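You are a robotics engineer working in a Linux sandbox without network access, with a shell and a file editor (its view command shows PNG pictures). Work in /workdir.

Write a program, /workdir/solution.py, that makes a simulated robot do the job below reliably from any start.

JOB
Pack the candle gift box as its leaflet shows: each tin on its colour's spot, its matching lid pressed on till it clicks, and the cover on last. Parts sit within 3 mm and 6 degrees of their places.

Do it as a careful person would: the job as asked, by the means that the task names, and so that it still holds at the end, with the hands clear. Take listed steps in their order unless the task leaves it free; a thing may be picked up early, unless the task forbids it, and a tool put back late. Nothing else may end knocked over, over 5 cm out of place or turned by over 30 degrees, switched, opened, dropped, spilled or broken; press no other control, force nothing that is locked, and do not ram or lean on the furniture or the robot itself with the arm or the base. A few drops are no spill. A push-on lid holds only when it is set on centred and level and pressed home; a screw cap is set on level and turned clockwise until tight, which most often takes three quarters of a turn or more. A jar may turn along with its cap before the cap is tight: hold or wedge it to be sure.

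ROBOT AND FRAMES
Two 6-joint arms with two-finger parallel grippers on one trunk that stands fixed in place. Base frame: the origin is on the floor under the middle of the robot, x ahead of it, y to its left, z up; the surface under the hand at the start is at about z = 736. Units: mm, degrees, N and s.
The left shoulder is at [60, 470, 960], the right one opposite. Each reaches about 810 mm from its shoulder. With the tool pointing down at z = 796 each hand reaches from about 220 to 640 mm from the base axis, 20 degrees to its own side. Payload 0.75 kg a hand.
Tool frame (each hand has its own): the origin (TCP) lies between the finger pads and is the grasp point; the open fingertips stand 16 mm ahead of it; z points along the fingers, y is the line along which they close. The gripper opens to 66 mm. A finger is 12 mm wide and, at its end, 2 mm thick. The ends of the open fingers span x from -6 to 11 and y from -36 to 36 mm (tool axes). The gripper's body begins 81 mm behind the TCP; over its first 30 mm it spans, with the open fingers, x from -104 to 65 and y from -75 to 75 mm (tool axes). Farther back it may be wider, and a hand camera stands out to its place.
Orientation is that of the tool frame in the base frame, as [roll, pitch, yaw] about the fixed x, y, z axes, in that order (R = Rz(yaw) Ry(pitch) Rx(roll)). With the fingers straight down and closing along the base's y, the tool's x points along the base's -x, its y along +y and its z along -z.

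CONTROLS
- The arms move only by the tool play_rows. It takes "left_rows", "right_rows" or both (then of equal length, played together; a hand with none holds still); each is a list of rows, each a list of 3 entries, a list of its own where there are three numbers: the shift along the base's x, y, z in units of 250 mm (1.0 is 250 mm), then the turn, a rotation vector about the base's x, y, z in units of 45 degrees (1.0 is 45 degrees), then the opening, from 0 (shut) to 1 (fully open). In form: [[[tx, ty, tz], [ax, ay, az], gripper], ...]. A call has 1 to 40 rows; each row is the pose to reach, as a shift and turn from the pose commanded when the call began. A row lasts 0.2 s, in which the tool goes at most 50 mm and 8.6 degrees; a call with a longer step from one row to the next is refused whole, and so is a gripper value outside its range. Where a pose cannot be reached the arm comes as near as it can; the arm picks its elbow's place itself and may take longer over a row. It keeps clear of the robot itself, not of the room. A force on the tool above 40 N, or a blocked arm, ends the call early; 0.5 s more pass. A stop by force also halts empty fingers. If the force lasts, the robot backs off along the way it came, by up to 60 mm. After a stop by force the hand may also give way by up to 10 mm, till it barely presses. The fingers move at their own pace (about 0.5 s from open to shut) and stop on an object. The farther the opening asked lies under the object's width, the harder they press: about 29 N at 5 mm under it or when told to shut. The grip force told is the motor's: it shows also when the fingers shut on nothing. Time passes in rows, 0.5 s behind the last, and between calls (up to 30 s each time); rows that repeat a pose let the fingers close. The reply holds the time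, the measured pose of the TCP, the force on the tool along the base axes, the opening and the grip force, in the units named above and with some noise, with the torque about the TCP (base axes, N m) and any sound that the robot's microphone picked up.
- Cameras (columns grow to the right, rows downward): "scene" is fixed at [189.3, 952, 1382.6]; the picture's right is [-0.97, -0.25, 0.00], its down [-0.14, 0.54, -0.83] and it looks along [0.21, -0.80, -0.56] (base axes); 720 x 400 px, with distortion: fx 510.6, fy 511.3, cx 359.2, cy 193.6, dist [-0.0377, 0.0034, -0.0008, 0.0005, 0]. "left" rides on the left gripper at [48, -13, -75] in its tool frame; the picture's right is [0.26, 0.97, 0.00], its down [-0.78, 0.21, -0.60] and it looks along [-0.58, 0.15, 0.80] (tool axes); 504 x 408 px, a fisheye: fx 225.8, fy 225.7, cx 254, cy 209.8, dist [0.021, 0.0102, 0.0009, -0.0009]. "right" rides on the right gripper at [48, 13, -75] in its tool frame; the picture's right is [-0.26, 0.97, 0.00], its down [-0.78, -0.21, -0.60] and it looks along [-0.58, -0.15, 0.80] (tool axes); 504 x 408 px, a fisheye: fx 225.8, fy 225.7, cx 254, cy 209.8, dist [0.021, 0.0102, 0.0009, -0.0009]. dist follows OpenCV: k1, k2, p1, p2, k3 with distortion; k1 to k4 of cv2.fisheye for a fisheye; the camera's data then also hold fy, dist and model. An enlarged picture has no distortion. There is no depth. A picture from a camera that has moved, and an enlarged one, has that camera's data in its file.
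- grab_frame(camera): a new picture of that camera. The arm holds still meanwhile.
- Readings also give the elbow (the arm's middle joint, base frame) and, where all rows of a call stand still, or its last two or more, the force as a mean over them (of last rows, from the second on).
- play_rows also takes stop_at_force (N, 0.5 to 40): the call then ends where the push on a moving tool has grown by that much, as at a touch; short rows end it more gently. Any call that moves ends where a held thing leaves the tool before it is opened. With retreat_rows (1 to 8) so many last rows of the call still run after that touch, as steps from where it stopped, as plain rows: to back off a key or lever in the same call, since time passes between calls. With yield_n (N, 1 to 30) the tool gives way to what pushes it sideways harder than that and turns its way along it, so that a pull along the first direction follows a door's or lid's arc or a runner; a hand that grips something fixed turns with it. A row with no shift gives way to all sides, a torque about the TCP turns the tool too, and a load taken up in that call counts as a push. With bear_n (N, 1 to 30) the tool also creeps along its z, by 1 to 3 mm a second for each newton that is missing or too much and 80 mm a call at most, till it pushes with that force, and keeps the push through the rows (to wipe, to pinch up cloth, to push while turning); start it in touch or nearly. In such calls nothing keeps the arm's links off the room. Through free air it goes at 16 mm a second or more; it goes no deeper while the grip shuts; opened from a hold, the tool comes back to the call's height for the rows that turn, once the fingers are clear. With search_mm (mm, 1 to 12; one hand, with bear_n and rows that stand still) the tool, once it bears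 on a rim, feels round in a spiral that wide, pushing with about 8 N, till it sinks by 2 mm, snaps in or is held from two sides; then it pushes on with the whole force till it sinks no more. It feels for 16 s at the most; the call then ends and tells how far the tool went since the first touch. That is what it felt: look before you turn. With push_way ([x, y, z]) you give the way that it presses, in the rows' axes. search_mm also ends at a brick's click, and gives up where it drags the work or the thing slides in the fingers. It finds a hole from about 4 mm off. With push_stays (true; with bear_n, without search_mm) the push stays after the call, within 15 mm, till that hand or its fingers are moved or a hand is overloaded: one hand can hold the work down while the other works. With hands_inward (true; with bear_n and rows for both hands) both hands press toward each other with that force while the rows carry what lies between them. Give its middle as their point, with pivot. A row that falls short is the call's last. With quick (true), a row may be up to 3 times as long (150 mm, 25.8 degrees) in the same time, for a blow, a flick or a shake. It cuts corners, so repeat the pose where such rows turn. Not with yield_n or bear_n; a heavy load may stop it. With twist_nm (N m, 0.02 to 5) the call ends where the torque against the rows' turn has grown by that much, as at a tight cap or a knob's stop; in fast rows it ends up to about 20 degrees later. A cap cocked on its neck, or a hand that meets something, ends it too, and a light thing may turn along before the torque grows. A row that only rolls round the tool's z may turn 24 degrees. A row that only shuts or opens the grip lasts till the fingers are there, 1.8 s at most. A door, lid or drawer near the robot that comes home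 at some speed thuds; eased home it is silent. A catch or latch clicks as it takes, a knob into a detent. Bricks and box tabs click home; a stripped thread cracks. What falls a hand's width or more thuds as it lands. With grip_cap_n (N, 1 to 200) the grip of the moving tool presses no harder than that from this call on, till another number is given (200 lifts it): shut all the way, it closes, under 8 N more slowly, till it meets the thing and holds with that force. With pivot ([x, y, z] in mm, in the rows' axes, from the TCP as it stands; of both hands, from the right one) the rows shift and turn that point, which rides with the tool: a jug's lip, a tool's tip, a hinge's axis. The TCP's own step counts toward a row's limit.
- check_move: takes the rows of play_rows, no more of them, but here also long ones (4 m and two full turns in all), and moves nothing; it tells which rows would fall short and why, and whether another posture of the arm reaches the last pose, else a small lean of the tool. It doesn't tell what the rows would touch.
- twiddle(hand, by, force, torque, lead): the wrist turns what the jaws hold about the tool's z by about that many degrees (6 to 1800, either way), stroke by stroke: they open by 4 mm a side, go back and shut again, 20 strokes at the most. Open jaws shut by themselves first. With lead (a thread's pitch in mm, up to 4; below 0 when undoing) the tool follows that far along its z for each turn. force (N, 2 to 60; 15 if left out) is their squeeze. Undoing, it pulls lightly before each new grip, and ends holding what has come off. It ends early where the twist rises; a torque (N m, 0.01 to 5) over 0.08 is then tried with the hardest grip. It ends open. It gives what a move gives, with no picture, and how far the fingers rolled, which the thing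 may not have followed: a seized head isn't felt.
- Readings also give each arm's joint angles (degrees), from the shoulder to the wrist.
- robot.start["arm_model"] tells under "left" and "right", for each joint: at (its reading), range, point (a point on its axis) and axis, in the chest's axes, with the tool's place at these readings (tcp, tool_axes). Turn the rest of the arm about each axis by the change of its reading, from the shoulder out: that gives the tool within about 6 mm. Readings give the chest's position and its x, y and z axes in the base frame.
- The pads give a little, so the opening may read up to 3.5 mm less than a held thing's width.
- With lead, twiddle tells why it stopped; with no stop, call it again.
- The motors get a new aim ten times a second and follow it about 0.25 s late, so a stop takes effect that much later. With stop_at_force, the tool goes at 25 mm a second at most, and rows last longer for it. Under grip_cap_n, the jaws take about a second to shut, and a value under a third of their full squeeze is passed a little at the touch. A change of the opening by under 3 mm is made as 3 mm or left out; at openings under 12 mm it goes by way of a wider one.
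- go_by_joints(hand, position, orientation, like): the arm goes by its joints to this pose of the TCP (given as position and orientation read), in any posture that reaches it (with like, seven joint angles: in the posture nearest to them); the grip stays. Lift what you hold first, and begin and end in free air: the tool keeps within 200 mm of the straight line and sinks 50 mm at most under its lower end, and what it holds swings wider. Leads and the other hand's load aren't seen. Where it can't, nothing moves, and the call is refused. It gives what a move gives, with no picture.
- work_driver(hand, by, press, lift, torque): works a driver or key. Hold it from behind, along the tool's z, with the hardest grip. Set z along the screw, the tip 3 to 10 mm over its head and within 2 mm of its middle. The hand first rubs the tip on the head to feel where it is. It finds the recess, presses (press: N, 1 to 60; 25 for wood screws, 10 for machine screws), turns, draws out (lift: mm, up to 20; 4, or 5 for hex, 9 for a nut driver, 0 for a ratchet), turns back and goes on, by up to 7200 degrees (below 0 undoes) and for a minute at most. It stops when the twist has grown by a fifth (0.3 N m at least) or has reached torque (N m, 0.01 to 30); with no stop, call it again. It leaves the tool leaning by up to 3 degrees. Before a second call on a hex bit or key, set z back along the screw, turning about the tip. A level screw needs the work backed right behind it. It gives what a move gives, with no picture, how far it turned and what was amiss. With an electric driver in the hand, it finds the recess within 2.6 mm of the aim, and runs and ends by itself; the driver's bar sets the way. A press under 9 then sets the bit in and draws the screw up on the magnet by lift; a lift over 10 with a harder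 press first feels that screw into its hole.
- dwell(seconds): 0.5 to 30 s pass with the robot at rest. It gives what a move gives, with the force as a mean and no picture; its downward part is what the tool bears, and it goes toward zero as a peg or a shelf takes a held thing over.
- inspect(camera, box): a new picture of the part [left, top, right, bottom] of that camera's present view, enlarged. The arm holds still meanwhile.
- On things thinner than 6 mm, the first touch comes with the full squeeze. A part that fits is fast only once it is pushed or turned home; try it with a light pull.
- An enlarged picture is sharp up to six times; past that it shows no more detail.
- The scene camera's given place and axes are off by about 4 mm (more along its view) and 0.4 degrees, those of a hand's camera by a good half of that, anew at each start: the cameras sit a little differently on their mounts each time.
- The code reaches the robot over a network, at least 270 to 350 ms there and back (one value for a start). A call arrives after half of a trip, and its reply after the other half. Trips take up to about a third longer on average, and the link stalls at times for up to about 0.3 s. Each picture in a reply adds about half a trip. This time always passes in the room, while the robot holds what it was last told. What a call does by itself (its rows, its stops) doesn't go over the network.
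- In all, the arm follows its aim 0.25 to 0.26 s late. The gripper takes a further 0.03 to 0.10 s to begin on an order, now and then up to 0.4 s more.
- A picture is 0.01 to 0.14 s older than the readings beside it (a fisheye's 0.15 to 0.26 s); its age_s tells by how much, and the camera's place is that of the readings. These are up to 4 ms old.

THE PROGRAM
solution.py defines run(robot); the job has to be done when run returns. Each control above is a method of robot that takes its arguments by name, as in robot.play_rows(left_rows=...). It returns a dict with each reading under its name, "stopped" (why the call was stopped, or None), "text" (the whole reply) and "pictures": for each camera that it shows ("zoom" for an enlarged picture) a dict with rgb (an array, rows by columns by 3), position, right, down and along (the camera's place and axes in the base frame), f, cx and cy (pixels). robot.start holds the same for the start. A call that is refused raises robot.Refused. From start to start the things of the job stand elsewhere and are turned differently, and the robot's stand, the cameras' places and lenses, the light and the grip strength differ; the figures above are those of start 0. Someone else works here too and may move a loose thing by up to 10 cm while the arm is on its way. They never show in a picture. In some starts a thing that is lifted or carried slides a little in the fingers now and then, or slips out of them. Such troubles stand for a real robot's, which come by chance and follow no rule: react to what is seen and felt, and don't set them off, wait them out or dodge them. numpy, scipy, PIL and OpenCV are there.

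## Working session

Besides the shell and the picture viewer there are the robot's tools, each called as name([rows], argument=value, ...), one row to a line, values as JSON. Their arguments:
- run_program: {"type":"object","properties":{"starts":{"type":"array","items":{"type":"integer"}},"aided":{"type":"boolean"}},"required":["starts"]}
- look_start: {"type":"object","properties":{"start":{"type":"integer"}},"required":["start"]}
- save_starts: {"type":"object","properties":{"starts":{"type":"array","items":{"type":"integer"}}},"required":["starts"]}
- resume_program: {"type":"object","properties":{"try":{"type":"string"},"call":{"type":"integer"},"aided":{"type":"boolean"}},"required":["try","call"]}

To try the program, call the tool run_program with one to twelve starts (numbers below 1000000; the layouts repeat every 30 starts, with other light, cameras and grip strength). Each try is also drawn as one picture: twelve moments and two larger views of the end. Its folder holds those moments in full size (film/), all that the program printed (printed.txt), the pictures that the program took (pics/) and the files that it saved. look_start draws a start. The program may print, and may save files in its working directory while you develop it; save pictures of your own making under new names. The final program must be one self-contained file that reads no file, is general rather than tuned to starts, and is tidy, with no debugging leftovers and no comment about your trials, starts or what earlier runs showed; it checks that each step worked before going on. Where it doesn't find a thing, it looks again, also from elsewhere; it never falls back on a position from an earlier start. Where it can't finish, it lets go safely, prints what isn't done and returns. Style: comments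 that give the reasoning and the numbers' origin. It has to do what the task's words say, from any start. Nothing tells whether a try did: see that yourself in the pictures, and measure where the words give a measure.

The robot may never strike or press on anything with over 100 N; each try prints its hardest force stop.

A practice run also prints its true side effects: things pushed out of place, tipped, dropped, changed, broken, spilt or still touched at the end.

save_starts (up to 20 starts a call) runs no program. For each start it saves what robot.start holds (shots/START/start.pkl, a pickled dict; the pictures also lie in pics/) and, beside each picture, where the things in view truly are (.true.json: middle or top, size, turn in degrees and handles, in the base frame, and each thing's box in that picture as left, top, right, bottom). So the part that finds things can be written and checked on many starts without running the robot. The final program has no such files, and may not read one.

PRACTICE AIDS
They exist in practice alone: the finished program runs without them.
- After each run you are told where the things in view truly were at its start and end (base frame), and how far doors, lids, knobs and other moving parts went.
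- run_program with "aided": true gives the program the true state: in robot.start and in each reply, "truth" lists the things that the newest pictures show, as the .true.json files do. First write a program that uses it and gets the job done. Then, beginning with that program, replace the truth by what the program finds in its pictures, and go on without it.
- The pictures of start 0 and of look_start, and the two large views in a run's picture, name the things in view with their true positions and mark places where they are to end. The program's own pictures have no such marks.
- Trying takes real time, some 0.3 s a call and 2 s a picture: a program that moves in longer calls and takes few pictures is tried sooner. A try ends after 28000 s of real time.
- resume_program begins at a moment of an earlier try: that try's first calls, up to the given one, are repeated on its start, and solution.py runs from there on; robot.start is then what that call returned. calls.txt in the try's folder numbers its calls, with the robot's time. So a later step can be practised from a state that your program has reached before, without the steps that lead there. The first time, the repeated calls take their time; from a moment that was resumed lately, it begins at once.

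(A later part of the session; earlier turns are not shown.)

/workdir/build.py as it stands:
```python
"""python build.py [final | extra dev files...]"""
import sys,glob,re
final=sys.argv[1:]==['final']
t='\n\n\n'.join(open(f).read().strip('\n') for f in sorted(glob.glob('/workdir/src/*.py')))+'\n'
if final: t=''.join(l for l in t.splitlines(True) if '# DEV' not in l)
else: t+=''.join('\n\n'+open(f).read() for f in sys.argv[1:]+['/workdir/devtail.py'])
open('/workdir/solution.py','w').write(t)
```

run_program(starts=[69191,788072,638364,555660,797469,251449,866386,341108,968713,325503,364022,396252], aided=true)

```text
start 69191: the program ran to its end; ended at 1432 s after 765 calls; force stops 0; side effects: none; picture: runs/054_start69191/film.png
truly, at the start (base frame, mm): teal gift box middle [552.0, 143.0, 755.0], turned -87.0 degrees; long divider middle [487.0, 384.0, 757.0], turned -96.0 degrees; short divider middle [451.0, 387.0, 757.0], turned -96.0 degrees; short divider middle [415.0, 391.0, 757.0], turned -96.0 degrees; purple candle tin middle [619.0, -134.0, 759.0], turned -142.0 degrees; pink candle tin middle [436.0, -198.0, 759.0], turned -118.0 degrees; yellow candle tin middle [724.0, -182.0, 759.0], turned -77.0 degrees; green candle tin middle [528.0, -123.0, 759.0], turned -84.0 degrees; blue candle tin middle [536.0, -39.0, 759.0], turned -67.0 degrees; orange candle tin middle [520.0, -206.0, 759.0], turned -50.0 degrees; long matchbox middle [391.0, 165.0, 759.0], turned -68.0 degrees; teal box cover middle [592.0, 388.0, 767.0], turned -95.0 degrees; purple tin lid middle [365.0, -29.0, 745.0], turned -103.0 degrees; pink tin lid middle [450.0, -114.0, 745.0], turned -102.0 degrees; yellow tin lid middle [334.0, -193.0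, 745.0], turned -93.0 degrees; green tin lid middle [411.0, 51.0, 745.0], turned -79.0 degrees
truly, at the end (base frame, mm): teal gift box middle [552.0, 143.0, 755.0], turned -87.0 degrees; teal box cover middle [552.0, 142.0, 782.0], turned -87.0 degrees; red tip plug middle [314.0, -417.0, 749.0], turned -95.0 degrees; mould tube middle [322.0, -338.0, 773.0], turned -95.0 degrees; brass wing nut middle [286.0, -553.0, 749.0], turned -83.0 degrees; red tip plug middle [392.0, -424.0, 749.0], turned -95.0 degrees; mould tube middle [399.0, -345.0, 773.0], turned -95.0 degrees; red tip plug middle [469.0, -432.0, 749.0], turned -95.0 degrees; mould stand middle [369.0, -631.0, 795.0], turned -95.0 degrees; mould tube middle [477.0, -353.0, 773.0], turned -95.0 degrees; divider rack middle [448.0, 387.0, 745.0], turned -95.0 degrees; red tip plug middle [547.0, -439.0, 749.0], turned -95.0 degrees; pouring plate middle [493.0, -643.0, 755.0], turned -95.0 degrees; mould tube middle [554.0, -360.0, 773.0], turned -95.0 degrees; plate rest middle [493.0, -643.0, 744.0], turned -95.0 degrees; mould leaflet middle [671.0, -660.0, 871.0], turned -95.0 degrees
The gift box is packed.
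TRUE 15 [('orange tin', (1.3, 0)), ('green tin', (1.1, 0)), ('green lid', (1.1, 0))] tilt 0
{'BLOCKED': 0, 'CENTRE': 0, 'FIND': 1, 'REFIT': 4, 'DRAW': 0}

start 788072: the program ran to its end; ended at 1327 s after 709 calls; force stops 0; side effects: none; picture: runs/054_start788072/film.png
truly, at the start (base frame, mm): teal gift box middle [459.0, 147.0, 751.0], turned -94.0 degrees; long divider middle [371.0, 426.0, 754.0], turned -90.0 degrees; short divider middle [335.0, 426.0, 754.0], turned -90.0 degrees; short divider middle [299.0, 426.0, 754.0], turned -90.0 degrees; purple candle tin middle [552.0, -107.0, 755.0], turned -132.0 degrees; pink candle tin middle [378.0, -186.0, 755.0], turned -118.0 degrees; yellow candle tin middle [648.0, -174.0, 755.0], turned -73.0 degrees; green candle tin middle [468.0, -105.0, 755.0], turned -81.0 degrees; blue candle tin middle [489.0, -20.0, 755.0], turned -52.0 degrees; orange candle tin middle [472.0, -192.0, 755.0], turned -39.0 degrees; long matchbox middle [335.0, 194.0, 756.0], turned -98.0 degrees; teal box cover middle [484.0, 402.0, 763.0], turned -86.0 degrees; purple tin lid middle [295.0, -10.0, 742.0], turned -89.0 degrees; pink tin lid middle [372.0, -88.0, 742.0], turned -89.0 degrees; yellow tin lid middle [289.0, -187.0, 742.0], turned -94.0 degrees; green tin lid middle [284.0, 91.0, 742.0], turned -100.0 degrees
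truly, at the end (base frame, mm): teal gift box middle [459.0, 147.0, 751.0], turned -94.0 degrees; teal box cover middle [459.0, 146.0, 778.0], turned -94.0 degrees; red tip plug middle [275.0, -413.0, 746.0], turned -92.0 degrees; divider rack middle [333.0, 426.0, 741.0], turned -90.0 degrees; red tip plug middle [353.0, -415.0, 746.0], turned -92.0 degrees; mould tube middle [277.0, -334.0, 770.0], turned -92.0 degrees; brass wing nut middle [256.0, -550.0, 745.0], turned -80.0 degrees; blue candle middle [277.0, 631.0, 795.0], turned -92.0 degrees; mould tube middle [355.0, -336.0, 770.0], turned -92.0 degrees; red tip plug middle [431.0, -417.0, 746.0], turned -92.0 degrees; mould stand middle [344.0, -623.0, 791.0], turned -92.0 degrees; mould tube middle [433.0, -338.0, 770.0], turned -92.0 degrees; candle rack middle [278.0, 659.0, 745.0], turned -92.0 degrees; toadstool stem middle [377.0, 685.0, 773.0], turned -92.0 degrees; brass candle cup middle [278.0, 687.0, 755.0], turned -92.0 degrees; brass candle cup middle [324.0, 686.0, 755.0], turned -92.0 degrees
Setback: the purple tin is not where it was
The gift box is packed.
TRUE 15 [('purple tin', (1.4, 0)), ('pink tin', (1.4, 0)), ('green tin', (1.4, 0))] tilt 0
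{'BLOCKED': 0, 'CENTRE': 1, 'FIND': 2, 'REFIT': 2, 'DRAW': 0}

start 638364: the program ran to its end; ended at 1129 s after 618 calls; force stops 0; side effects: none; picture: runs/054_start638364/film.png
truly, at the start (base frame, mm): teal gift box middle [476.0, 111.0, 766.0], turned -107.0 degrees; long divider middle [419.0, 358.0, 769.0], turned -97.0 degrees; short divider middle [383.0, 363.0, 769.0], turned -97.0 degrees; short divider middle [348.0, 367.0, 769.0], turned -97.0 degrees; purple candle tin middle [543.0, -149.0, 771.0], turned -136.0 degrees; pink candle tin middle [358.0, -220.0, 771.0], turned -122.0 degrees; yellow candle tin middle [608.0, -246.0, 771.0], turned -116.0 degrees; green candle tin middle [460.0, -139.0, 771.0], turned -85.0 degrees; blue candle tin middle [469.0, -56.0, 771.0], turned -68.0 degrees; orange candle tin middle [450.0, -223.0, 771.0], turned -51.0 degrees; long matchbox middle [317.0, 175.0, 771.0], turned -86.0 degrees; teal box cover middle [524.0, 370.0, 778.0], turned -94.0 degrees; purple tin lid middle [308.0, -36.0, 757.0], turned -88.0 degrees; pink tin lid middle [379.0, -127.0, 757.0], turned -96.0 degrees; yellow tin lid middle [275.0, -209.0, 757.0], turned -94.0 degrees; green tin lid middle [331.0, 58.0, 757.0], turned -103.0 degrees
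truly, at the end (base frame, mm): teal gift box middle [476.0, 110.0, 766.0], turned -106.0 degrees; teal box cover middle [477.0, 108.0, 794.0], turned -106.0 degrees; red tip plug middle [318.0, -438.0, 761.0], turned -96.0 degrees; mould tube middle [327.0, -360.0, 785.0], turned -96.0 degrees; red tip plug middle [241.0, -429.0, 761.0], turned -96.0 degrees; mould tube middle [249.0, -351.0, 785.0], turned -96.0 degrees; red tip plug middle [396.0, -447.0, 761.0], turned -96.0 degrees; mould tube middle [404.0, -368.0, 785.0], turned -96.0 degrees; brass wing nut middle [210.0, -565.0, 760.0], turned -84.0 degrees; divider rack middle [380.0, 363.0, 756.0], turned -96.0 degrees; mould stand middle [292.0, -644.0, 807.0], turned -96.0 degrees; red tip plug middle [473.0, -456.0, 761.0], turned -96.0 degrees; candle rack middle [337.0, 639.0, 760.0], turned -96.0 degrees; mould tube middle [482.0, -377.0, 785.0], turned -96.0 degrees; pouring plate middle [416.0, -659.0, 766.0], turned -96.0 degrees; plate rest middle [416.0, -659.0, 756.0], turned -96.0 degrees
The gift box is packed.
TRUE 15 [('cover', (2.2, 0)), ('green tin', (1.7, 0)), ('green lid', (1.7, 0))] tilt 0
{'BLOCKED': 1, 'CENTRE': 0, 'FIND': 2, 'REFIT': 2, 'DRAW': 0}

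start 555660: the program ran to its end; ended at 1485 s after 784 calls; force stops 0; side effects: none; picture: runs/054_start555660/film.png
truly, at the start (base frame, mm): teal gift box middle [539.0, 181.0, 762.0], turned -95.0 degrees; long divider middle [421.0, 411.0, 764.0], turned -88.0 degrees; short divider middle [385.0, 410.0, 764.0], turned -88.0 degrees; short divider middle [349.0, 408.0, 764.0], turned -88.0 degrees; purple candle tin middle [611.0, -94.0, 766.0], turned -132.0 degrees; pink candle tin middle [437.0, -169.0, 766.0], turned -105.0 degrees; yellow candle tin middle [617.0, -186.0, 766.0], turned -102.0 degrees; green candle tin middle [514.0, -87.0, 766.0], turned -93.0 degrees; blue candle tin middle [572.0, -10.0, 766.0], turned -75.0 degrees; orange candle tin middle [523.0, -174.0, 766.0], turned -47.0 degrees; long matchbox middle [369.0, 190.0, 766.0], turned -94.0 degrees; teal box cover middle [564.0, 423.0, 774.0], turned -92.0 degrees; purple tin lid middle [356.0, -8.0, 752.0], turned -87.0 degrees; pink tin lid middle [431.0, -72.0, 752.0], turned -94.0 degrees; yellow tin lid middle [359.0, -168.0, 752.0], turned -85.0 degrees; green tin lid middle [383.0, 85.0, 752.0], turned -95.0 degrees
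truly, at the end (base frame, mm): teal gift box middle [538.0, 181.0, 762.0], turned -95.0 degrees; teal box cover middle [539.0, 181.0, 789.0], turned -95.0 degrees; brass wing nut middle [308.0, -532.0, 756.0], turned -80.0 degrees; red tip plug middle [329.0, -395.0, 756.0], turned -92.0 degrees; divider rack middle [380.0, 410.0, 752.0], turned -87.0 degrees; mould tube middle [332.0, -316.0, 780.0], turned -92.0 degrees; red tip plug middle [407.0, -398.0, 756.0], turned -92.0 degrees; red candle middle [301.0, 651.0, 805.0], turned -92.0 degrees; blue candle middle [347.0, 649.0, 805.0], turned -92.0 degrees; green candle middle [255.0, 653.0, 805.0], turned -92.0 degrees; yellow candle middle [393.0, 647.0, 805.0], turned -92.0 degrees; mould tube middle [410.0, -319.0, 780.0], turned -92.0 degrees; mould stand middle [395.0, -606.0, 802.0], turned -92.0 degrees; red tip plug middle [485.0, -402.0, 756.0], turned -92.0 degrees; candle rack middle [349.0, 677.0, 755.0], turned -92.0 degrees; mould tube middle [488.0, -323.0, 780.0], turned -92.0 degrees
Setback: the orange tin is not where it was
The gift box is packed.
TRUE 15 [('pink tin', (2.2, 0)), ('pink lid', (2.2, 0)), ('purple tin', (2.0, 0))] tilt 0
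{'BLOCKED': 0, 'CENTRE': 1, 'FIND': 3, 'REFIT': 9, 'DRAW': 0}

start 797469: the program ran to its end; ended at 1334 s after 690 calls; force stops 0; side effects: none; picture: runs/054_start797469/film.png
truly, at the start (base frame, mm): teal gift box middle [455.0, 134.0, 760.0], turned -89.0 degrees; long divider middle [429.0, 380.0, 762.0], turned -89.0 degrees; short divider middle [393.0, 380.0, 762.0], turned -89.0 degrees; short divider middle [357.0, 379.0, 762.0], turned -89.0 degrees; purple candle tin middle [575.0, -120.0, 764.0], turned -133.0 degrees; pink candle tin middle [400.0, -189.0, 764.0], turned -110.0 degrees; yellow candle tin middle [599.0, -210.0, 764.0], turned -110.0 degrees; green candle tin middle [480.0, -110.0, 764.0], turned -90.0 degrees; blue candle tin middle [505.0, -31.0, 764.0], turned -62.0 degrees; orange candle tin middle [508.0, -205.0, 764.0], turned -49.0 degrees; long matchbox middle [356.0, 193.0, 764.0], turned -84.0 degrees; teal box cover middle [531.0, 397.0, 772.0], turned -93.0 degrees; purple tin lid middle [324.0, -27.0, 750.0], turned -80.0 degrees; pink tin lid middle [396.0, -99.0, 750.0], turned -90.0 degrees; yellow tin lid middle [292.0, -185.0, 750.0], turned -98.0 degrees; green tin lid middle [305.0, 83.0, 750.0], turned -96.0 degrees
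truly, at the end (base frame, mm): teal gift box middle [456.0, 134.0, 760.0], turned -89.0 degrees; teal box cover middle [457.0, 135.0, 787.0], turned -89.0 degrees; red tip plug middle [291.0, -420.0, 754.0], turned -93.0 degrees; mould tube middle [295.0, -341.0, 778.0], turned -93.0 degrees; red tip plug middle [369.0, -423.0, 754.0], turned -93.0 degrees; blue candle middle [316.0, 624.0, 803.0], turned -93.0 degrees; brass wing nut middle [269.0, -557.0, 754.0], turned -81.0 degrees; red candle middle [270.0, 627.0, 803.0], turned -93.0 degrees; mould tube middle [373.0, -345.0, 778.0], turned -93.0 degrees; yellow candle middle [362.0, 622.0, 803.0], turned -93.0 degrees; green candle middle [224.0, 629.0, 803.0], turned -93.0 degrees; divider rack middle [392.0, 380.0, 750.0], turned -89.0 degrees; red tip plug middle [447.0, -427.0, 754.0], turned -93.0 degrees; mould tube middle [451.0, -348.0, 778.0], turned -93.0 degrees; mould stand middle [356.0, -631.0, 800.0], turned -93.0 degrees; candle rack middle [318.0, 652.0, 753.0], turned -93.0 degrees
Setback: stopped in row 5 (right hand): the held thing left the tool
Setback: stopped in row 7 (right hand): the held thing left the tool
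The gift box is packed.
TRUE 15 [('matchbox', (1.7, 0)), ('cover', (1.4, 0)), ('purple tin', (1.1, 0))] tilt 0
{'BLOCKED': 0, 'CENTRE': 0, 'FIND': 5, 'REFIT': 2, 'DRAW': 0}

start 251449: the program ran to its end; ended at 966 s after 491 calls; force stops 0; side effects: none; picture: runs/054_start251449/film.png
truly, at the start (base frame, mm): teal gift box middle [215.0, 914.0, 765.0], turned -45.0 degrees; long divider middle [-17.0, 968.0, 768.0], turned -55.0 degrees; short divider middle [-47.0, 947.0, 768.0], turned -55.0 degrees; short divider middle [-76.0, 927.0, 768.0], turned -55.0 degrees; purple candle tin middle [468.0, 767.0, 770.0], turned -89.0 degrees; pink candle tin middle [405.0, 585.0, 770.0], turned -68.0 degrees; yellow candle tin middle [533.0, 716.0, 770.0], turned -49.0 degrees; green candle tin middle [404.0, 704.0, 770.0], turned -34.0 degrees; blue candle tin middle [331.0, 779.0, 770.0], turned 2.0 degrees; orange candle tin middle [464.0, 645.0, 770.0], turned 0.0 degrees; long matchbox middle [127.0, 817.0, 770.0], turned -36.0 degrees; teal box cover middle [49.0, 1076.0, 777.0], turned -45.0 degrees; purple tin lid middle [217.0, 648.0, 756.0], turned -49.0 degrees; pink tin lid middle [349.0, 641.0, 756.0], turned -43.0 degrees; yellow tin lid middle [342.0, 510.0, 756.0], turned -49.0 degrees; green tin lid middle [180.0, 724.0, 756.0], turned -35.0 degrees
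truly, at the end (base frame, mm): teal gift box middle [215.0, 914.0, 765.0], turned -45.0 degrees; short divider middle [226.0, 902.0, 766.0], turned -135.0 degrees; short divider middle [184.0, 945.0, 766.0], turned -134.0 degrees; green candle tin middle [141.0, 944.0, 773.0], turned 25.0 degrees; blue candle tin middle [183.0, 902.0, 773.0], turned 47.0 degrees; orange candle tin middle [228.0, 860.0, 773.0], turned 31.0 degrees; long matchbox middle [279.0, 851.0, 773.0], turned -134.0 degrees; teal box cover middle [215.0, 913.0, 793.0], turned -45.0 degrees; purple tin lid middle [184.0, 988.0, 789.0], turned 146.0 degrees; pink tin lid middle [227.0, 946.0, 789.0], turned 15.0 degrees; yellow tin lid middle [269.0, 902.0, 789.0], turned 11.0 degrees; green tin lid middle [141.0, 944.0, 789.0], turned -6.0 degrees; blue tin lid middle [183.0, 902.0, 789.0], turned -24.0 degrees; orange tin lid middle [228.0, 860.0, 789.0], turned -10.0 degrees; mould tube middle [441.0, 408.0, 784.0], turned -45.0 degrees; mould tube middle [495.0, 464.0, 784.0], turned -45.0 degrees
The gift box is packed.
TRUE 15 [('matchbox', (1.4, 0)), ('orange tin', (1.3, 0)), ('pink tin', (1.1, 0))] tilt 0
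{'BLOCKED': 0, 'CENTRE': 0, 'FIND': 1, 'REFIT': 1, 'DRAW': 0}

start 866386: the program ran to its end; ended at 1315 s after 690 calls; force stops 0; side effects: none; picture: runs/054_start866386/film.png
truly, at the start (base frame, mm): teal gift box middle [460.0, 185.0, 753.0], turned -91.0 degrees; long divider middle [346.0, 403.0, 755.0], turned -88.0 degrees; short divider middle [310.0, 402.0, 755.0], turned -88.0 degrees; short divider middle [274.0, 401.0, 755.0], turned -88.0 degrees; purple candle tin middle [585.0, -71.0, 757.0], turned -128.0 degrees; pink candle tin middle [417.0, -171.0, 757.0], turned -110.0 degrees; yellow candle tin middle [690.0, -138.0, 757.0], turned -81.0 degrees; green candle tin middle [503.0, -70.0, 757.0], turned -81.0 degrees; blue candle tin middle [527.0, 17.0, 757.0], turned -72.0 degrees; orange candle tin middle [579.0, -157.0, 757.0], turned -52.0 degrees; long matchbox middle [324.0, 195.0, 757.0], turned -98.0 degrees; teal box cover middle [480.0, 434.0, 765.0], turned -86.0 degrees; purple tin lid middle [327.0, -1.0, 743.0], turned -83.0 degrees; pink tin lid middle [431.0, -77.0, 743.0], turned -93.0 degrees; yellow tin lid middle [331.0, -175.0, 743.0], turned -74.0 degrees; green tin lid middle [332.0, 81.0, 743.0], turned -74.0 degrees
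truly, at the end (base frame, mm): teal gift box middle [460.0, 184.0, 753.0], turned -91.0 degrees; teal box cover middle [459.0, 183.0, 780.0], turned -91.0 degrees; brass wing nut middle [318.0, -532.0, 747.0], turned -76.0 degrees; red tip plug middle [328.0, -394.0, 747.0], turned -88.0 degrees; divider rack middle [304.0, 402.0, 743.0], turned -87.0 degrees; mould tube middle [325.0, -315.0, 771.0], turned -88.0 degrees; yellow candle middle [309.0, 650.0, 796.0], turned -88.0 degrees; red tip plug middle [406.0, -391.0, 747.0], turned -88.0 degrees; blue candle middle [263.0, 648.0, 796.0], turned -88.0 degrees; red candle middle [218.0, 647.0, 796.0], turned -88.0 degrees; mould tube middle [403.0, -312.0, 771.0], turned -88.0 degrees; mould stand middle [411.0, -599.0, 793.0], turned -88.0 degrees; green candle middle [172.0, 645.0, 796.0], turned -88.0 degrees; red tip plug middle [484.0, -388.0, 747.0], turned -88.0 degrees; candle rack middle [263.0, 676.0, 746.0], turned -88.0 degrees; mould tube middle [481.0, -309.0, 771.0], turned -88.0 degrees
The gift box is packed.
TRUE 16 [('cover', (1.4, 0)), ('green tin', (1.2, 0)), ('green lid', (1.2, 0))] tilt 0
{'BLOCKED': 0, 'CENTRE': 1, 'FIND': 2, 'REFIT': 0, 'DRAW': 0}

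start 341108: the program ran to its end; ended at 1253 s after 668 calls; force stops 0; side effects: none; picture: runs/054_start341108/film.png
truly, at the start (base frame, mm): teal gift box middle [440.0, 207.0, 756.0], turned -84.0 degrees; long divider middle [351.0, 430.0, 758.0], turned -93.0 degrees; short divider middle [315.0, 432.0, 758.0], turned -93.0 degrees; short divider middle [279.0, 434.0, 758.0], turned -93.0 degrees; purple candle tin middle [591.0, -32.0, 760.0], turned -128.0 degrees; pink candle tin middle [412.0, -134.0, 760.0], turned -108.0 degrees; yellow candle tin middle [605.0, -129.0, 760.0], turned -96.0 degrees; green candle tin middle [488.0, -43.0, 760.0], turned -74.0 degrees; blue candle tin middle [482.0, 46.0, 760.0], turned -46.0 degrees; orange candle tin middle [496.0, -127.0, 760.0], turned -40.0 degrees; long matchbox middle [330.0, 220.0, 760.0], turned -81.0 degrees; teal box cover middle [460.0, 470.0, 768.0], turned -85.0 degrees; purple tin lid middle [315.0, 38.0, 746.0], turned -81.0 degrees; pink tin lid middle [399.0, -52.0, 746.0], turned -80.0 degrees; yellow tin lid middle [324.0, -132.0, 746.0], turned -91.0 degrees; green tin lid middle [322.0, 112.0, 746.0], turned -89.0 degrees
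truly, at the end (base frame, mm): teal gift box middle [439.0, 207.0, 756.0], turned -84.0 degrees; teal box cover middle [439.0, 207.0, 783.0], turned -84.0 degrees; brass wing nut middle [327.0, -510.0, 750.0], turned -73.0 degrees; divider rack middle [313.0, 433.0, 746.0], turned -92.0 degrees; red tip plug middle [331.0, -371.0, 751.0], turned -85.0 degrees; mould tube middle [324.0, -292.0, 774.0], turned -85.0 degrees; red tip plug middle [408.0, -364.0, 751.0], turned -85.0 degrees; yellow candle middle [262.0, 671.0, 799.0], turned -85.0 degrees; mould stand middle [423.0, -572.0, 796.0], turned -85.0 degrees; blue candle middle [216.0, 667.0, 799.0], turned -85.0 degrees; mould tube middle [402.0, -286.0, 774.0], turned -85.0 degrees; red candle middle [170.0, 663.0, 799.0], turned -85.0 degrees; green candle middle [124.0, 659.0, 799.0], turned -85.0 degrees; red tip plug middle [486.0, -358.0, 751.0], turned -85.0 degrees; candle rack middle [215.0, 695.0, 749.0], turned -85.0 degrees; toadstool stem middle [310.0, 731.0, 778.0], turned -85.0 degrees
The gift box is packed.
TRUE 15 [('blue tin', (1.7, 0)), ('purple lid', (1.6, 0)), ('yellow lid', (1.5, 0))] tilt 0
{'BLOCKED': 0, 'CENTRE': 0, 'FIND': 2, 'REFIT': 0, 'DRAW': 0}

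start 968713: the program ran to its end; ended at 1514 s after 795 calls; force stops 0; side effects: none; picture: runs/054_start968713/film.png
truly, at the start (base frame, mm): teal gift box middle [553.0, 140.0, 760.0], turned -101.0 degrees; long divider middle [475.0, 364.0, 762.0], turned -98.0 degrees; short divider middle [439.0, 369.0, 762.0], turned -98.0 degrees; short divider middle [403.0, 374.0, 762.0], turned -98.0 degrees; purple candle tin middle [613.0, -142.0, 764.0], turned -136.0 degrees; pink candle tin middle [434.0, -209.0, 764.0], turned -128.0 degrees; yellow candle tin middle [702.0, -212.0, 764.0], turned -100.0 degrees; green candle tin middle [533.0, -134.0, 764.0], turned -90.0 degrees; blue candle tin middle [558.0, -33.0, 764.0], turned -77.0 degrees; orange candle tin middle [520.0, -214.0, 764.0], turned -67.0 degrees; long matchbox middle [417.0, 161.0, 764.0], turned -104.0 degrees; teal box cover middle [598.0, 376.0, 772.0], turned -96.0 degrees; purple tin lid middle [367.0, -40.0, 750.0], turned -101.0 degrees; pink tin lid middle [448.0, -115.0, 750.0], turned -93.0 degrees; yellow tin lid middle [348.0, -206.0, 750.0], turned -99.0 degrees; green tin lid middle [382.0, 45.0, 750.0], turned -118.0 degrees
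truly, at the end (base frame, mm): teal gift box middle [555.0, 138.0, 760.0], turned -101.0 degrees; teal box cover middle [556.0, 139.0, 787.0], turned -100.0 degrees; red tip plug middle [313.0, -426.0, 754.0], turned -96.0 degrees; mould tube middle [321.0, -347.0, 778.0], turned -96.0 degrees; brass wing nut middle [284.0, -561.0, 754.0], turned -84.0 degrees; red tip plug middle [391.0, -434.0, 754.0], turned -96.0 degrees; mould tube middle [399.0, -355.0, 778.0], turned -96.0 degrees; divider rack middle [434.0, 369.0, 750.0], turned -98.0 degrees; red tip plug middle [468.0, -442.0, 754.0], turned -96.0 degrees; mould tube middle [476.0, -363.0, 778.0], turned -96.0 degrees; mould stand middle [366.0, -640.0, 800.0], turned -96.0 degrees; candle rack middle [399.0, 643.0, 753.0], turned -96.0 degrees; red tip plug middle [546.0, -450.0, 754.0], turned -96.0 degrees; mould tube middle [554.0, -371.0, 778.0], turned -96.0 degrees; pouring plate middle [490.0, -653.0, 760.0], turned -96.0 degrees; plate rest middle [490.0, -653.0, 749.0], turned -96.0 degrees
Setback: the fingers did not close well on the blue tin
Setback: stopped in row 7 (right hand): the held thing left the tool
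The gift box is packed.
TRUE 15 [('matchbox', (2.2, 0)), ('cover', (1.4, 0)), ('long divider', (1.3, 0))] tilt 0
{'BLOCKED': 2, 'CENTRE': 0, 'FIND': 4, 'REFIT': 3, 'DRAW': 0}

start 325503: the program ran to its end; ended at 1538 s after 831 calls; force stops 0; side effects: none; picture: runs/054_start325503/film.png
truly, at the start (base frame, mm): teal gift box middle [522.0, 144.0, 759.0], turned -100.0 degrees; long divider middle [479.0, 384.0, 762.0], turned -96.0 degrees; short divider middle [443.0, 387.0, 762.0], turned -96.0 degrees; short divider middle [407.0, 391.0, 762.0], turned -96.0 degrees; purple candle tin middle [614.0, -130.0, 764.0], turned -136.0 degrees; pink candle tin middle [438.0, -197.0, 764.0], turned -119.0 degrees; yellow candle tin middle [683.0, -220.0, 764.0], turned -92.0 degrees; green candle tin middle [530.0, -122.0, 764.0], turned -85.0 degrees; blue candle tin middle [533.0, -41.0, 764.0], turned -69.0 degrees; orange candle tin middle [522.0, -205.0, 764.0], turned -51.0 degrees; long matchbox middle [382.0, 212.0, 764.0], turned -78.0 degrees; teal box cover middle [593.0, 391.0, 771.0], turned -95.0 degrees; purple tin lid middle [378.0, -15.0, 750.0], turned -86.0 degrees; pink tin lid middle [441.0, -120.0, 750.0], turned -98.0 degrees; yellow tin lid middle [343.0, -194.0, 750.0], turned -88.0 degrees; green tin lid middle [391.0, 67.0, 750.0], turned -103.0 degrees
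truly, at the end (base frame, mm): teal gift box middle [523.0, 140.0, 759.0], turned -100.0 degrees; teal box cover middle [524.0, 139.0, 786.0], turned -100.0 degrees; red tip plug middle [315.0, -415.0, 754.0], turned -96.0 degrees; mould tube middle [323.0, -336.0, 778.0], turned -96.0 degrees; brass wing nut middle [286.0, -551.0, 753.0], turned -84.0 degrees; red tip plug middle [392.0, -423.0, 754.0], turned -96.0 degrees; mould tube middle [400.0, -344.0, 778.0], turned -96.0 degrees; blue candle middle [393.0, 626.0, 803.0], turned -96.0 degrees; yellow candle middle [438.0, 622.0, 803.0], turned -96.0 degrees; red tip plug middle [470.0, -430.0, 754.0], turned -96.0 degrees; divider rack middle [440.0, 388.0, 749.0], turned -95.0 degrees; mould stand middle [369.0, -629.0, 799.0], turned -96.0 degrees; mould tube middle [478.0, -352.0, 778.0], turned -96.0 degrees; candle rack middle [396.0, 654.0, 753.0], turned -96.0 degrees; red tip plug middle [548.0, -438.0, 754.0], turned -96.0 degrees; pouring plate middle [493.0, -642.0, 759.0], turned -96.0 degrees
The gift box is packed.
TRUE 15 [('short divider0', (1.8, 0)), ('cover', (1.7, 0)), ('pink tin', (1.1, 0))] tilt 0
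{'BLOCKED': 1, 'CENTRE': 1, 'FIND': 2, 'REFIT': 3, 'DRAW': 0}

start 364022: the program ran to its end; ended at 1408 s after 734 calls; force stops 0; side effects: none; picture: runs/054_start364022/film.png
truly, at the start (base frame, mm): teal gift box middle [459.0, 147.0, 764.0], turned -94.0 degrees; long divider middle [371.0, 426.0, 767.0], turned -90.0 degrees; short divider middle [335.0, 426.0, 767.0], turned -90.0 degrees; short divider middle [299.0, 426.0, 767.0], turned -90.0 degrees; purple candle tin middle [552.0, -107.0, 769.0], turned -132.0 degrees; pink candle tin middle [378.0, -186.0, 769.0], turned -118.0 degrees; yellow candle tin middle [648.0, -174.0, 769.0], turned -73.0 degrees; green candle tin middle [468.0, -105.0, 769.0], turned -81.0 degrees; blue candle tin middle [489.0, -20.0, 769.0], turned -52.0 degrees; orange candle tin middle [472.0, -192.0, 769.0], turned -39.0 degrees; long matchbox middle [335.0, 194.0, 769.0], turned -98.0 degrees; teal box cover middle [484.0, 402.0, 776.0], turned -86.0 degrees; purple tin lid middle [295.0, -10.0, 755.0], turned -89.0 degrees; pink tin lid middle [372.0, -88.0, 755.0], turned -89.0 degrees; yellow tin lid middle [289.0, -187.0, 755.0], turned -94.0 degrees; green tin lid middle [284.0, 91.0, 755.0], turned -100.0 degrees
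truly, at the end (base frame, mm): teal gift box middle [460.0, 146.0, 764.0], turned -94.0 degrees; teal box cover middle [459.0, 145.0, 792.0], turned -94.0 degrees; red tip plug middle [275.0, -413.0, 759.0], turned -92.0 degrees; divider rack middle [334.0, 426.0, 754.0], turned -89.0 degrees; red tip plug middle [353.0, -415.0, 759.0], turned -92.0 degrees; brass wing nut middle [256.0, -550.0, 759.0], turned -80.0 degrees; mould tube middle [277.0, -334.0, 783.0], turned -92.0 degrees; yellow candle middle [322.0, 630.0, 808.0], turned -92.0 degrees; mould tube middle [355.0, -336.0, 783.0], turned -92.0 degrees; red tip plug middle [431.0, -417.0, 759.0], turned -92.0 degrees; mould stand middle [344.0, -623.0, 805.0], turned -92.0 degrees; mould tube middle [433.0, -338.0, 783.0], turned -92.0 degrees; candle rack middle [278.0, 659.0, 758.0], turned -92.0 degrees; red tip plug middle [509.0, -419.0, 759.0], turned -92.0 degrees; pouring plate middle [469.0, -626.0, 764.0], turned -92.0 degrees; mould tube middle [511.0, -340.0, 783.0], turned -92.0 degrees
Setback: stopped in row 4 (left hand): the held thing left the tool
The gift box is packed.
TRUE 15 [('blue tin', (1.8, 0)), ('orange tin', (1.6, 0)), ('green tin', (1.5, 0))] tilt 0
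{'BLOCKED': 1, 'CENTRE': 1, 'FIND': 4, 'REFIT': 3, 'DRAW': 0}

start 396252: the program ran to its end; ended at 1206 s after 652 calls; force stops 0; side effects: none; picture: runs/054_start396252/film.png
truly, at the start (base frame, mm): teal gift box middle [463.0, 197.0, 766.0], turned -90.0 degrees; long divider middle [335.0, 400.0, 769.0], turned -93.0 degrees; short divider middle [299.0, 402.0, 769.0], turned -93.0 degrees; short divider middle [263.0, 403.0, 769.0], turned -93.0 degrees; purple candle tin middle [598.0, -77.0, 770.0], turned -116.0 degrees; pink candle tin middle [390.0, -156.0, 770.0], turned -117.0 degrees; yellow candle tin middle [655.0, -165.0, 770.0], turned -92.0 degrees; green candle tin middle [486.0, -77.0, 770.0], turned -85.0 degrees; blue candle tin middle [487.0, 20.0, 770.0], turned -59.0 degrees; orange candle tin middle [491.0, -158.0, 770.0], turned -44.0 degrees; long matchbox middle [341.0, 206.0, 771.0], turned -106.0 degrees; teal box cover middle [442.0, 433.0, 778.0], turned -90.0 degrees; purple tin lid middle [295.0, 9.0, 757.0], turned -86.0 degrees; pink tin lid middle [412.0, -62.0, 757.0], turned -90.0 degrees; yellow tin lid middle [312.0, -161.0, 757.0], turned -92.0 degrees; green tin lid middle [338.0, 98.0, 757.0], turned -92.0 degrees
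truly, at the end (base frame, mm): teal gift box middle [463.0, 196.0, 766.0], turned -90.0 degrees; teal box cover middle [464.0, 197.0, 793.0], turned -89.0 degrees; brass wing nut middle [283.0, -529.0, 760.0], turned -77.0 degrees; red tip plug middle [296.0, -391.0, 761.0], turned -89.0 degrees; divider rack middle [299.0, 402.0, 756.0], turned -93.0 degrees; red tip plug middle [374.0, -389.0, 761.0], turned -89.0 degrees; mould tube middle [295.0, -312.0, 785.0], turned -89.0 degrees; mould tube middle [372.0, -310.0, 785.0], turned -89.0 degrees; mould stand middle [374.0, -597.0, 806.0], turned -89.0 degrees; red tip plug middle [452.0, -388.0, 761.0], turned -89.0 degrees; mould tube middle [450.0, -309.0, 785.0], turned -89.0 degrees; pouring plate middle [499.0, -595.0, 766.0], turned -89.0 degrees; plate rest middle [499.0, -595.0, 756.0], turned -89.0 degrees; red tip plug middle [530.0, -387.0, 761.0], turned -89.0 degrees; mould tube middle [528.0, -308.0, 785.0], turned -89.0 degrees; mould leaflet middle [678.0, -592.0, 882.0], turned -89.0 degrees
The gift box is packed.
TRUE 15 [('pink tin', (2.0, 0)), ('cover', (1.7, 0)), ('pink lid', (1.7, 0))] tilt 0
{'BLOCKED': 0, 'CENTRE': 1, 'FIND': 0, 'REFIT': 1, 'DRAW': 0}
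```

```bash
cd /workdir && python build.py final && cmp solution.py old/final_v3.py && echo same; wc solution.py; awk 'length>120' solution.py | wc -l; grep -n -i -E "DEV|note\(|trial|start [0-9]|earlier run|truth|open\(|pickle|imwrite" solution.py | head -30
```

```text
same
  2515  15806 125491 solution.py
0
432:    """Standard deviations of a pose, in mm and degrees."""
505:    def enrol(self, node, deviations):
507:        self.cov = np.pad(self.cov, (0, len(deviations)))
509:        self.loosen(node, deviations)
513:    def add(self, name, solids, parent, local, deviations):
514:        return self.enrol(Body(name, solids, parent, local), deviations)
516:    def loosen(self, node, deviations):
517:        self.cov[node.index, node.index] += np.square(deviations)
519:    def put(self, body, parent, deviations, local=None):
522:        body.parent, body.known, body.astray, body.play = parent, True, False, deviations
524:        self.loosen(body, deviations)
```

```bash
cd /workdir; cat pre.py
```

```text
"""montage of the last look at the contents; prints its call number"""
import sys,glob,os,re,cv2,numpy as np
T=[]
for d in sorted(glob.glob(f'runs/{sys.argv[1]}_*')):
    C=[l.split() for l in open(d+'/calls.txt') if l[0].isdigit()];P=[(int(c[0]),c[3][0]) for c in C if c[3] in('grab_frame','inspect')]
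    fs=sorted((f for f in glob.glob(d+'/pics/*.png') if not os.path.basename(f).startswith('000_')),key=lambda f:int(os.path.basename(f).split('_')[0]))
    if len(P)<100: continue
    assert len(fs)==len(P),(len(fs),len(P));k=list(re.finditer('ig{5,}',''.join(p[1] for p in P)))[-1].end()-3
    print(os.path.basename(d),P[k][0],end='; ');im=cv2.imread(fs[k])[60:320,70:430];cv2.putText(im,d.split('start')[1],(4,20),0,.7,(0,0,255),2);T.append(im)
T+=[T[0]*0]*(-len(T)%4);cv2.imwrite('tmp/v.png',np.vstack([np.hstack(T[i:i+4]) for i in range(0,len(T),4)]))
```

```bash
cd /workdir; sed -n 1,60p solution.py
```

```text
"""Pack the candle gift box as its leaflet shows.

The leaflet's steps are: the long divider, the two short dividers, the six tins on their
spots, the six lids pressed on, the matchbox in the side pocket, and the cover.

The parts have about a millimetre of clearance, while the arms' readings are off by several
millimetres and degrees. So the program keeps a model of the kit, and fits its edges to every
picture from the hand cameras. One Kalman filter estimates the parts' poses together with the
arms' errors, and a part is lined up with its seat by what the cameras show of both.

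The job is a loop: look for whatever is missing, pick the first step that is not seen to be
done, plan a grip that suits both ends of the move, do it, and check it. A setback only leads
back to the top of that loop, so a part that was moved or dropped is found and taken again.

Units are mm, N and degrees, except that joint angles and twists are in radians.
Poses are 4 x 4 matrices, in the base frame unless they are called local.
"""
import contextlib
import itertools
from typing import NamedTuple

import cv2
import numpy as np
from numpy import degrees, radians
from numpy.linalg import inv, norm
from scipy.linalg import block_diag, eigvalsh
from scipy.spatial import ConvexHull
from scipy.spatial.transform import Rotation

HANDS = ("left", "right")
UP = np.array([0.0, 0.0, 1.0])


# ---------------------------------------------------------------- poses
# A pose is a 4 x 4 matrix in mm; a twist is [shift in mm, rotation vector].

def rot(vector):
    return cv2.Rodrigues(np.asarray(vector, float))[0]


def rotvec(matrix):
    return Rotation.from_matrix(matrix).as_rotvec()


def pose(position=(0, 0, 0), matrix=None):
    T = np.eye(4)
    T[:3, 3] = position
    if matrix is not None:
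        T[:3, :3] = matrix
    return T


def flat(x, y, z=0.0, yaw=0.0):
    """A level pose; yaw in degrees."""
    return pose((x, y, z), rot(UP * radians(yaw)))


def yaw_of(T):
    return degrees(np.arctan2(T[1, 0], T[0, 0]))
```

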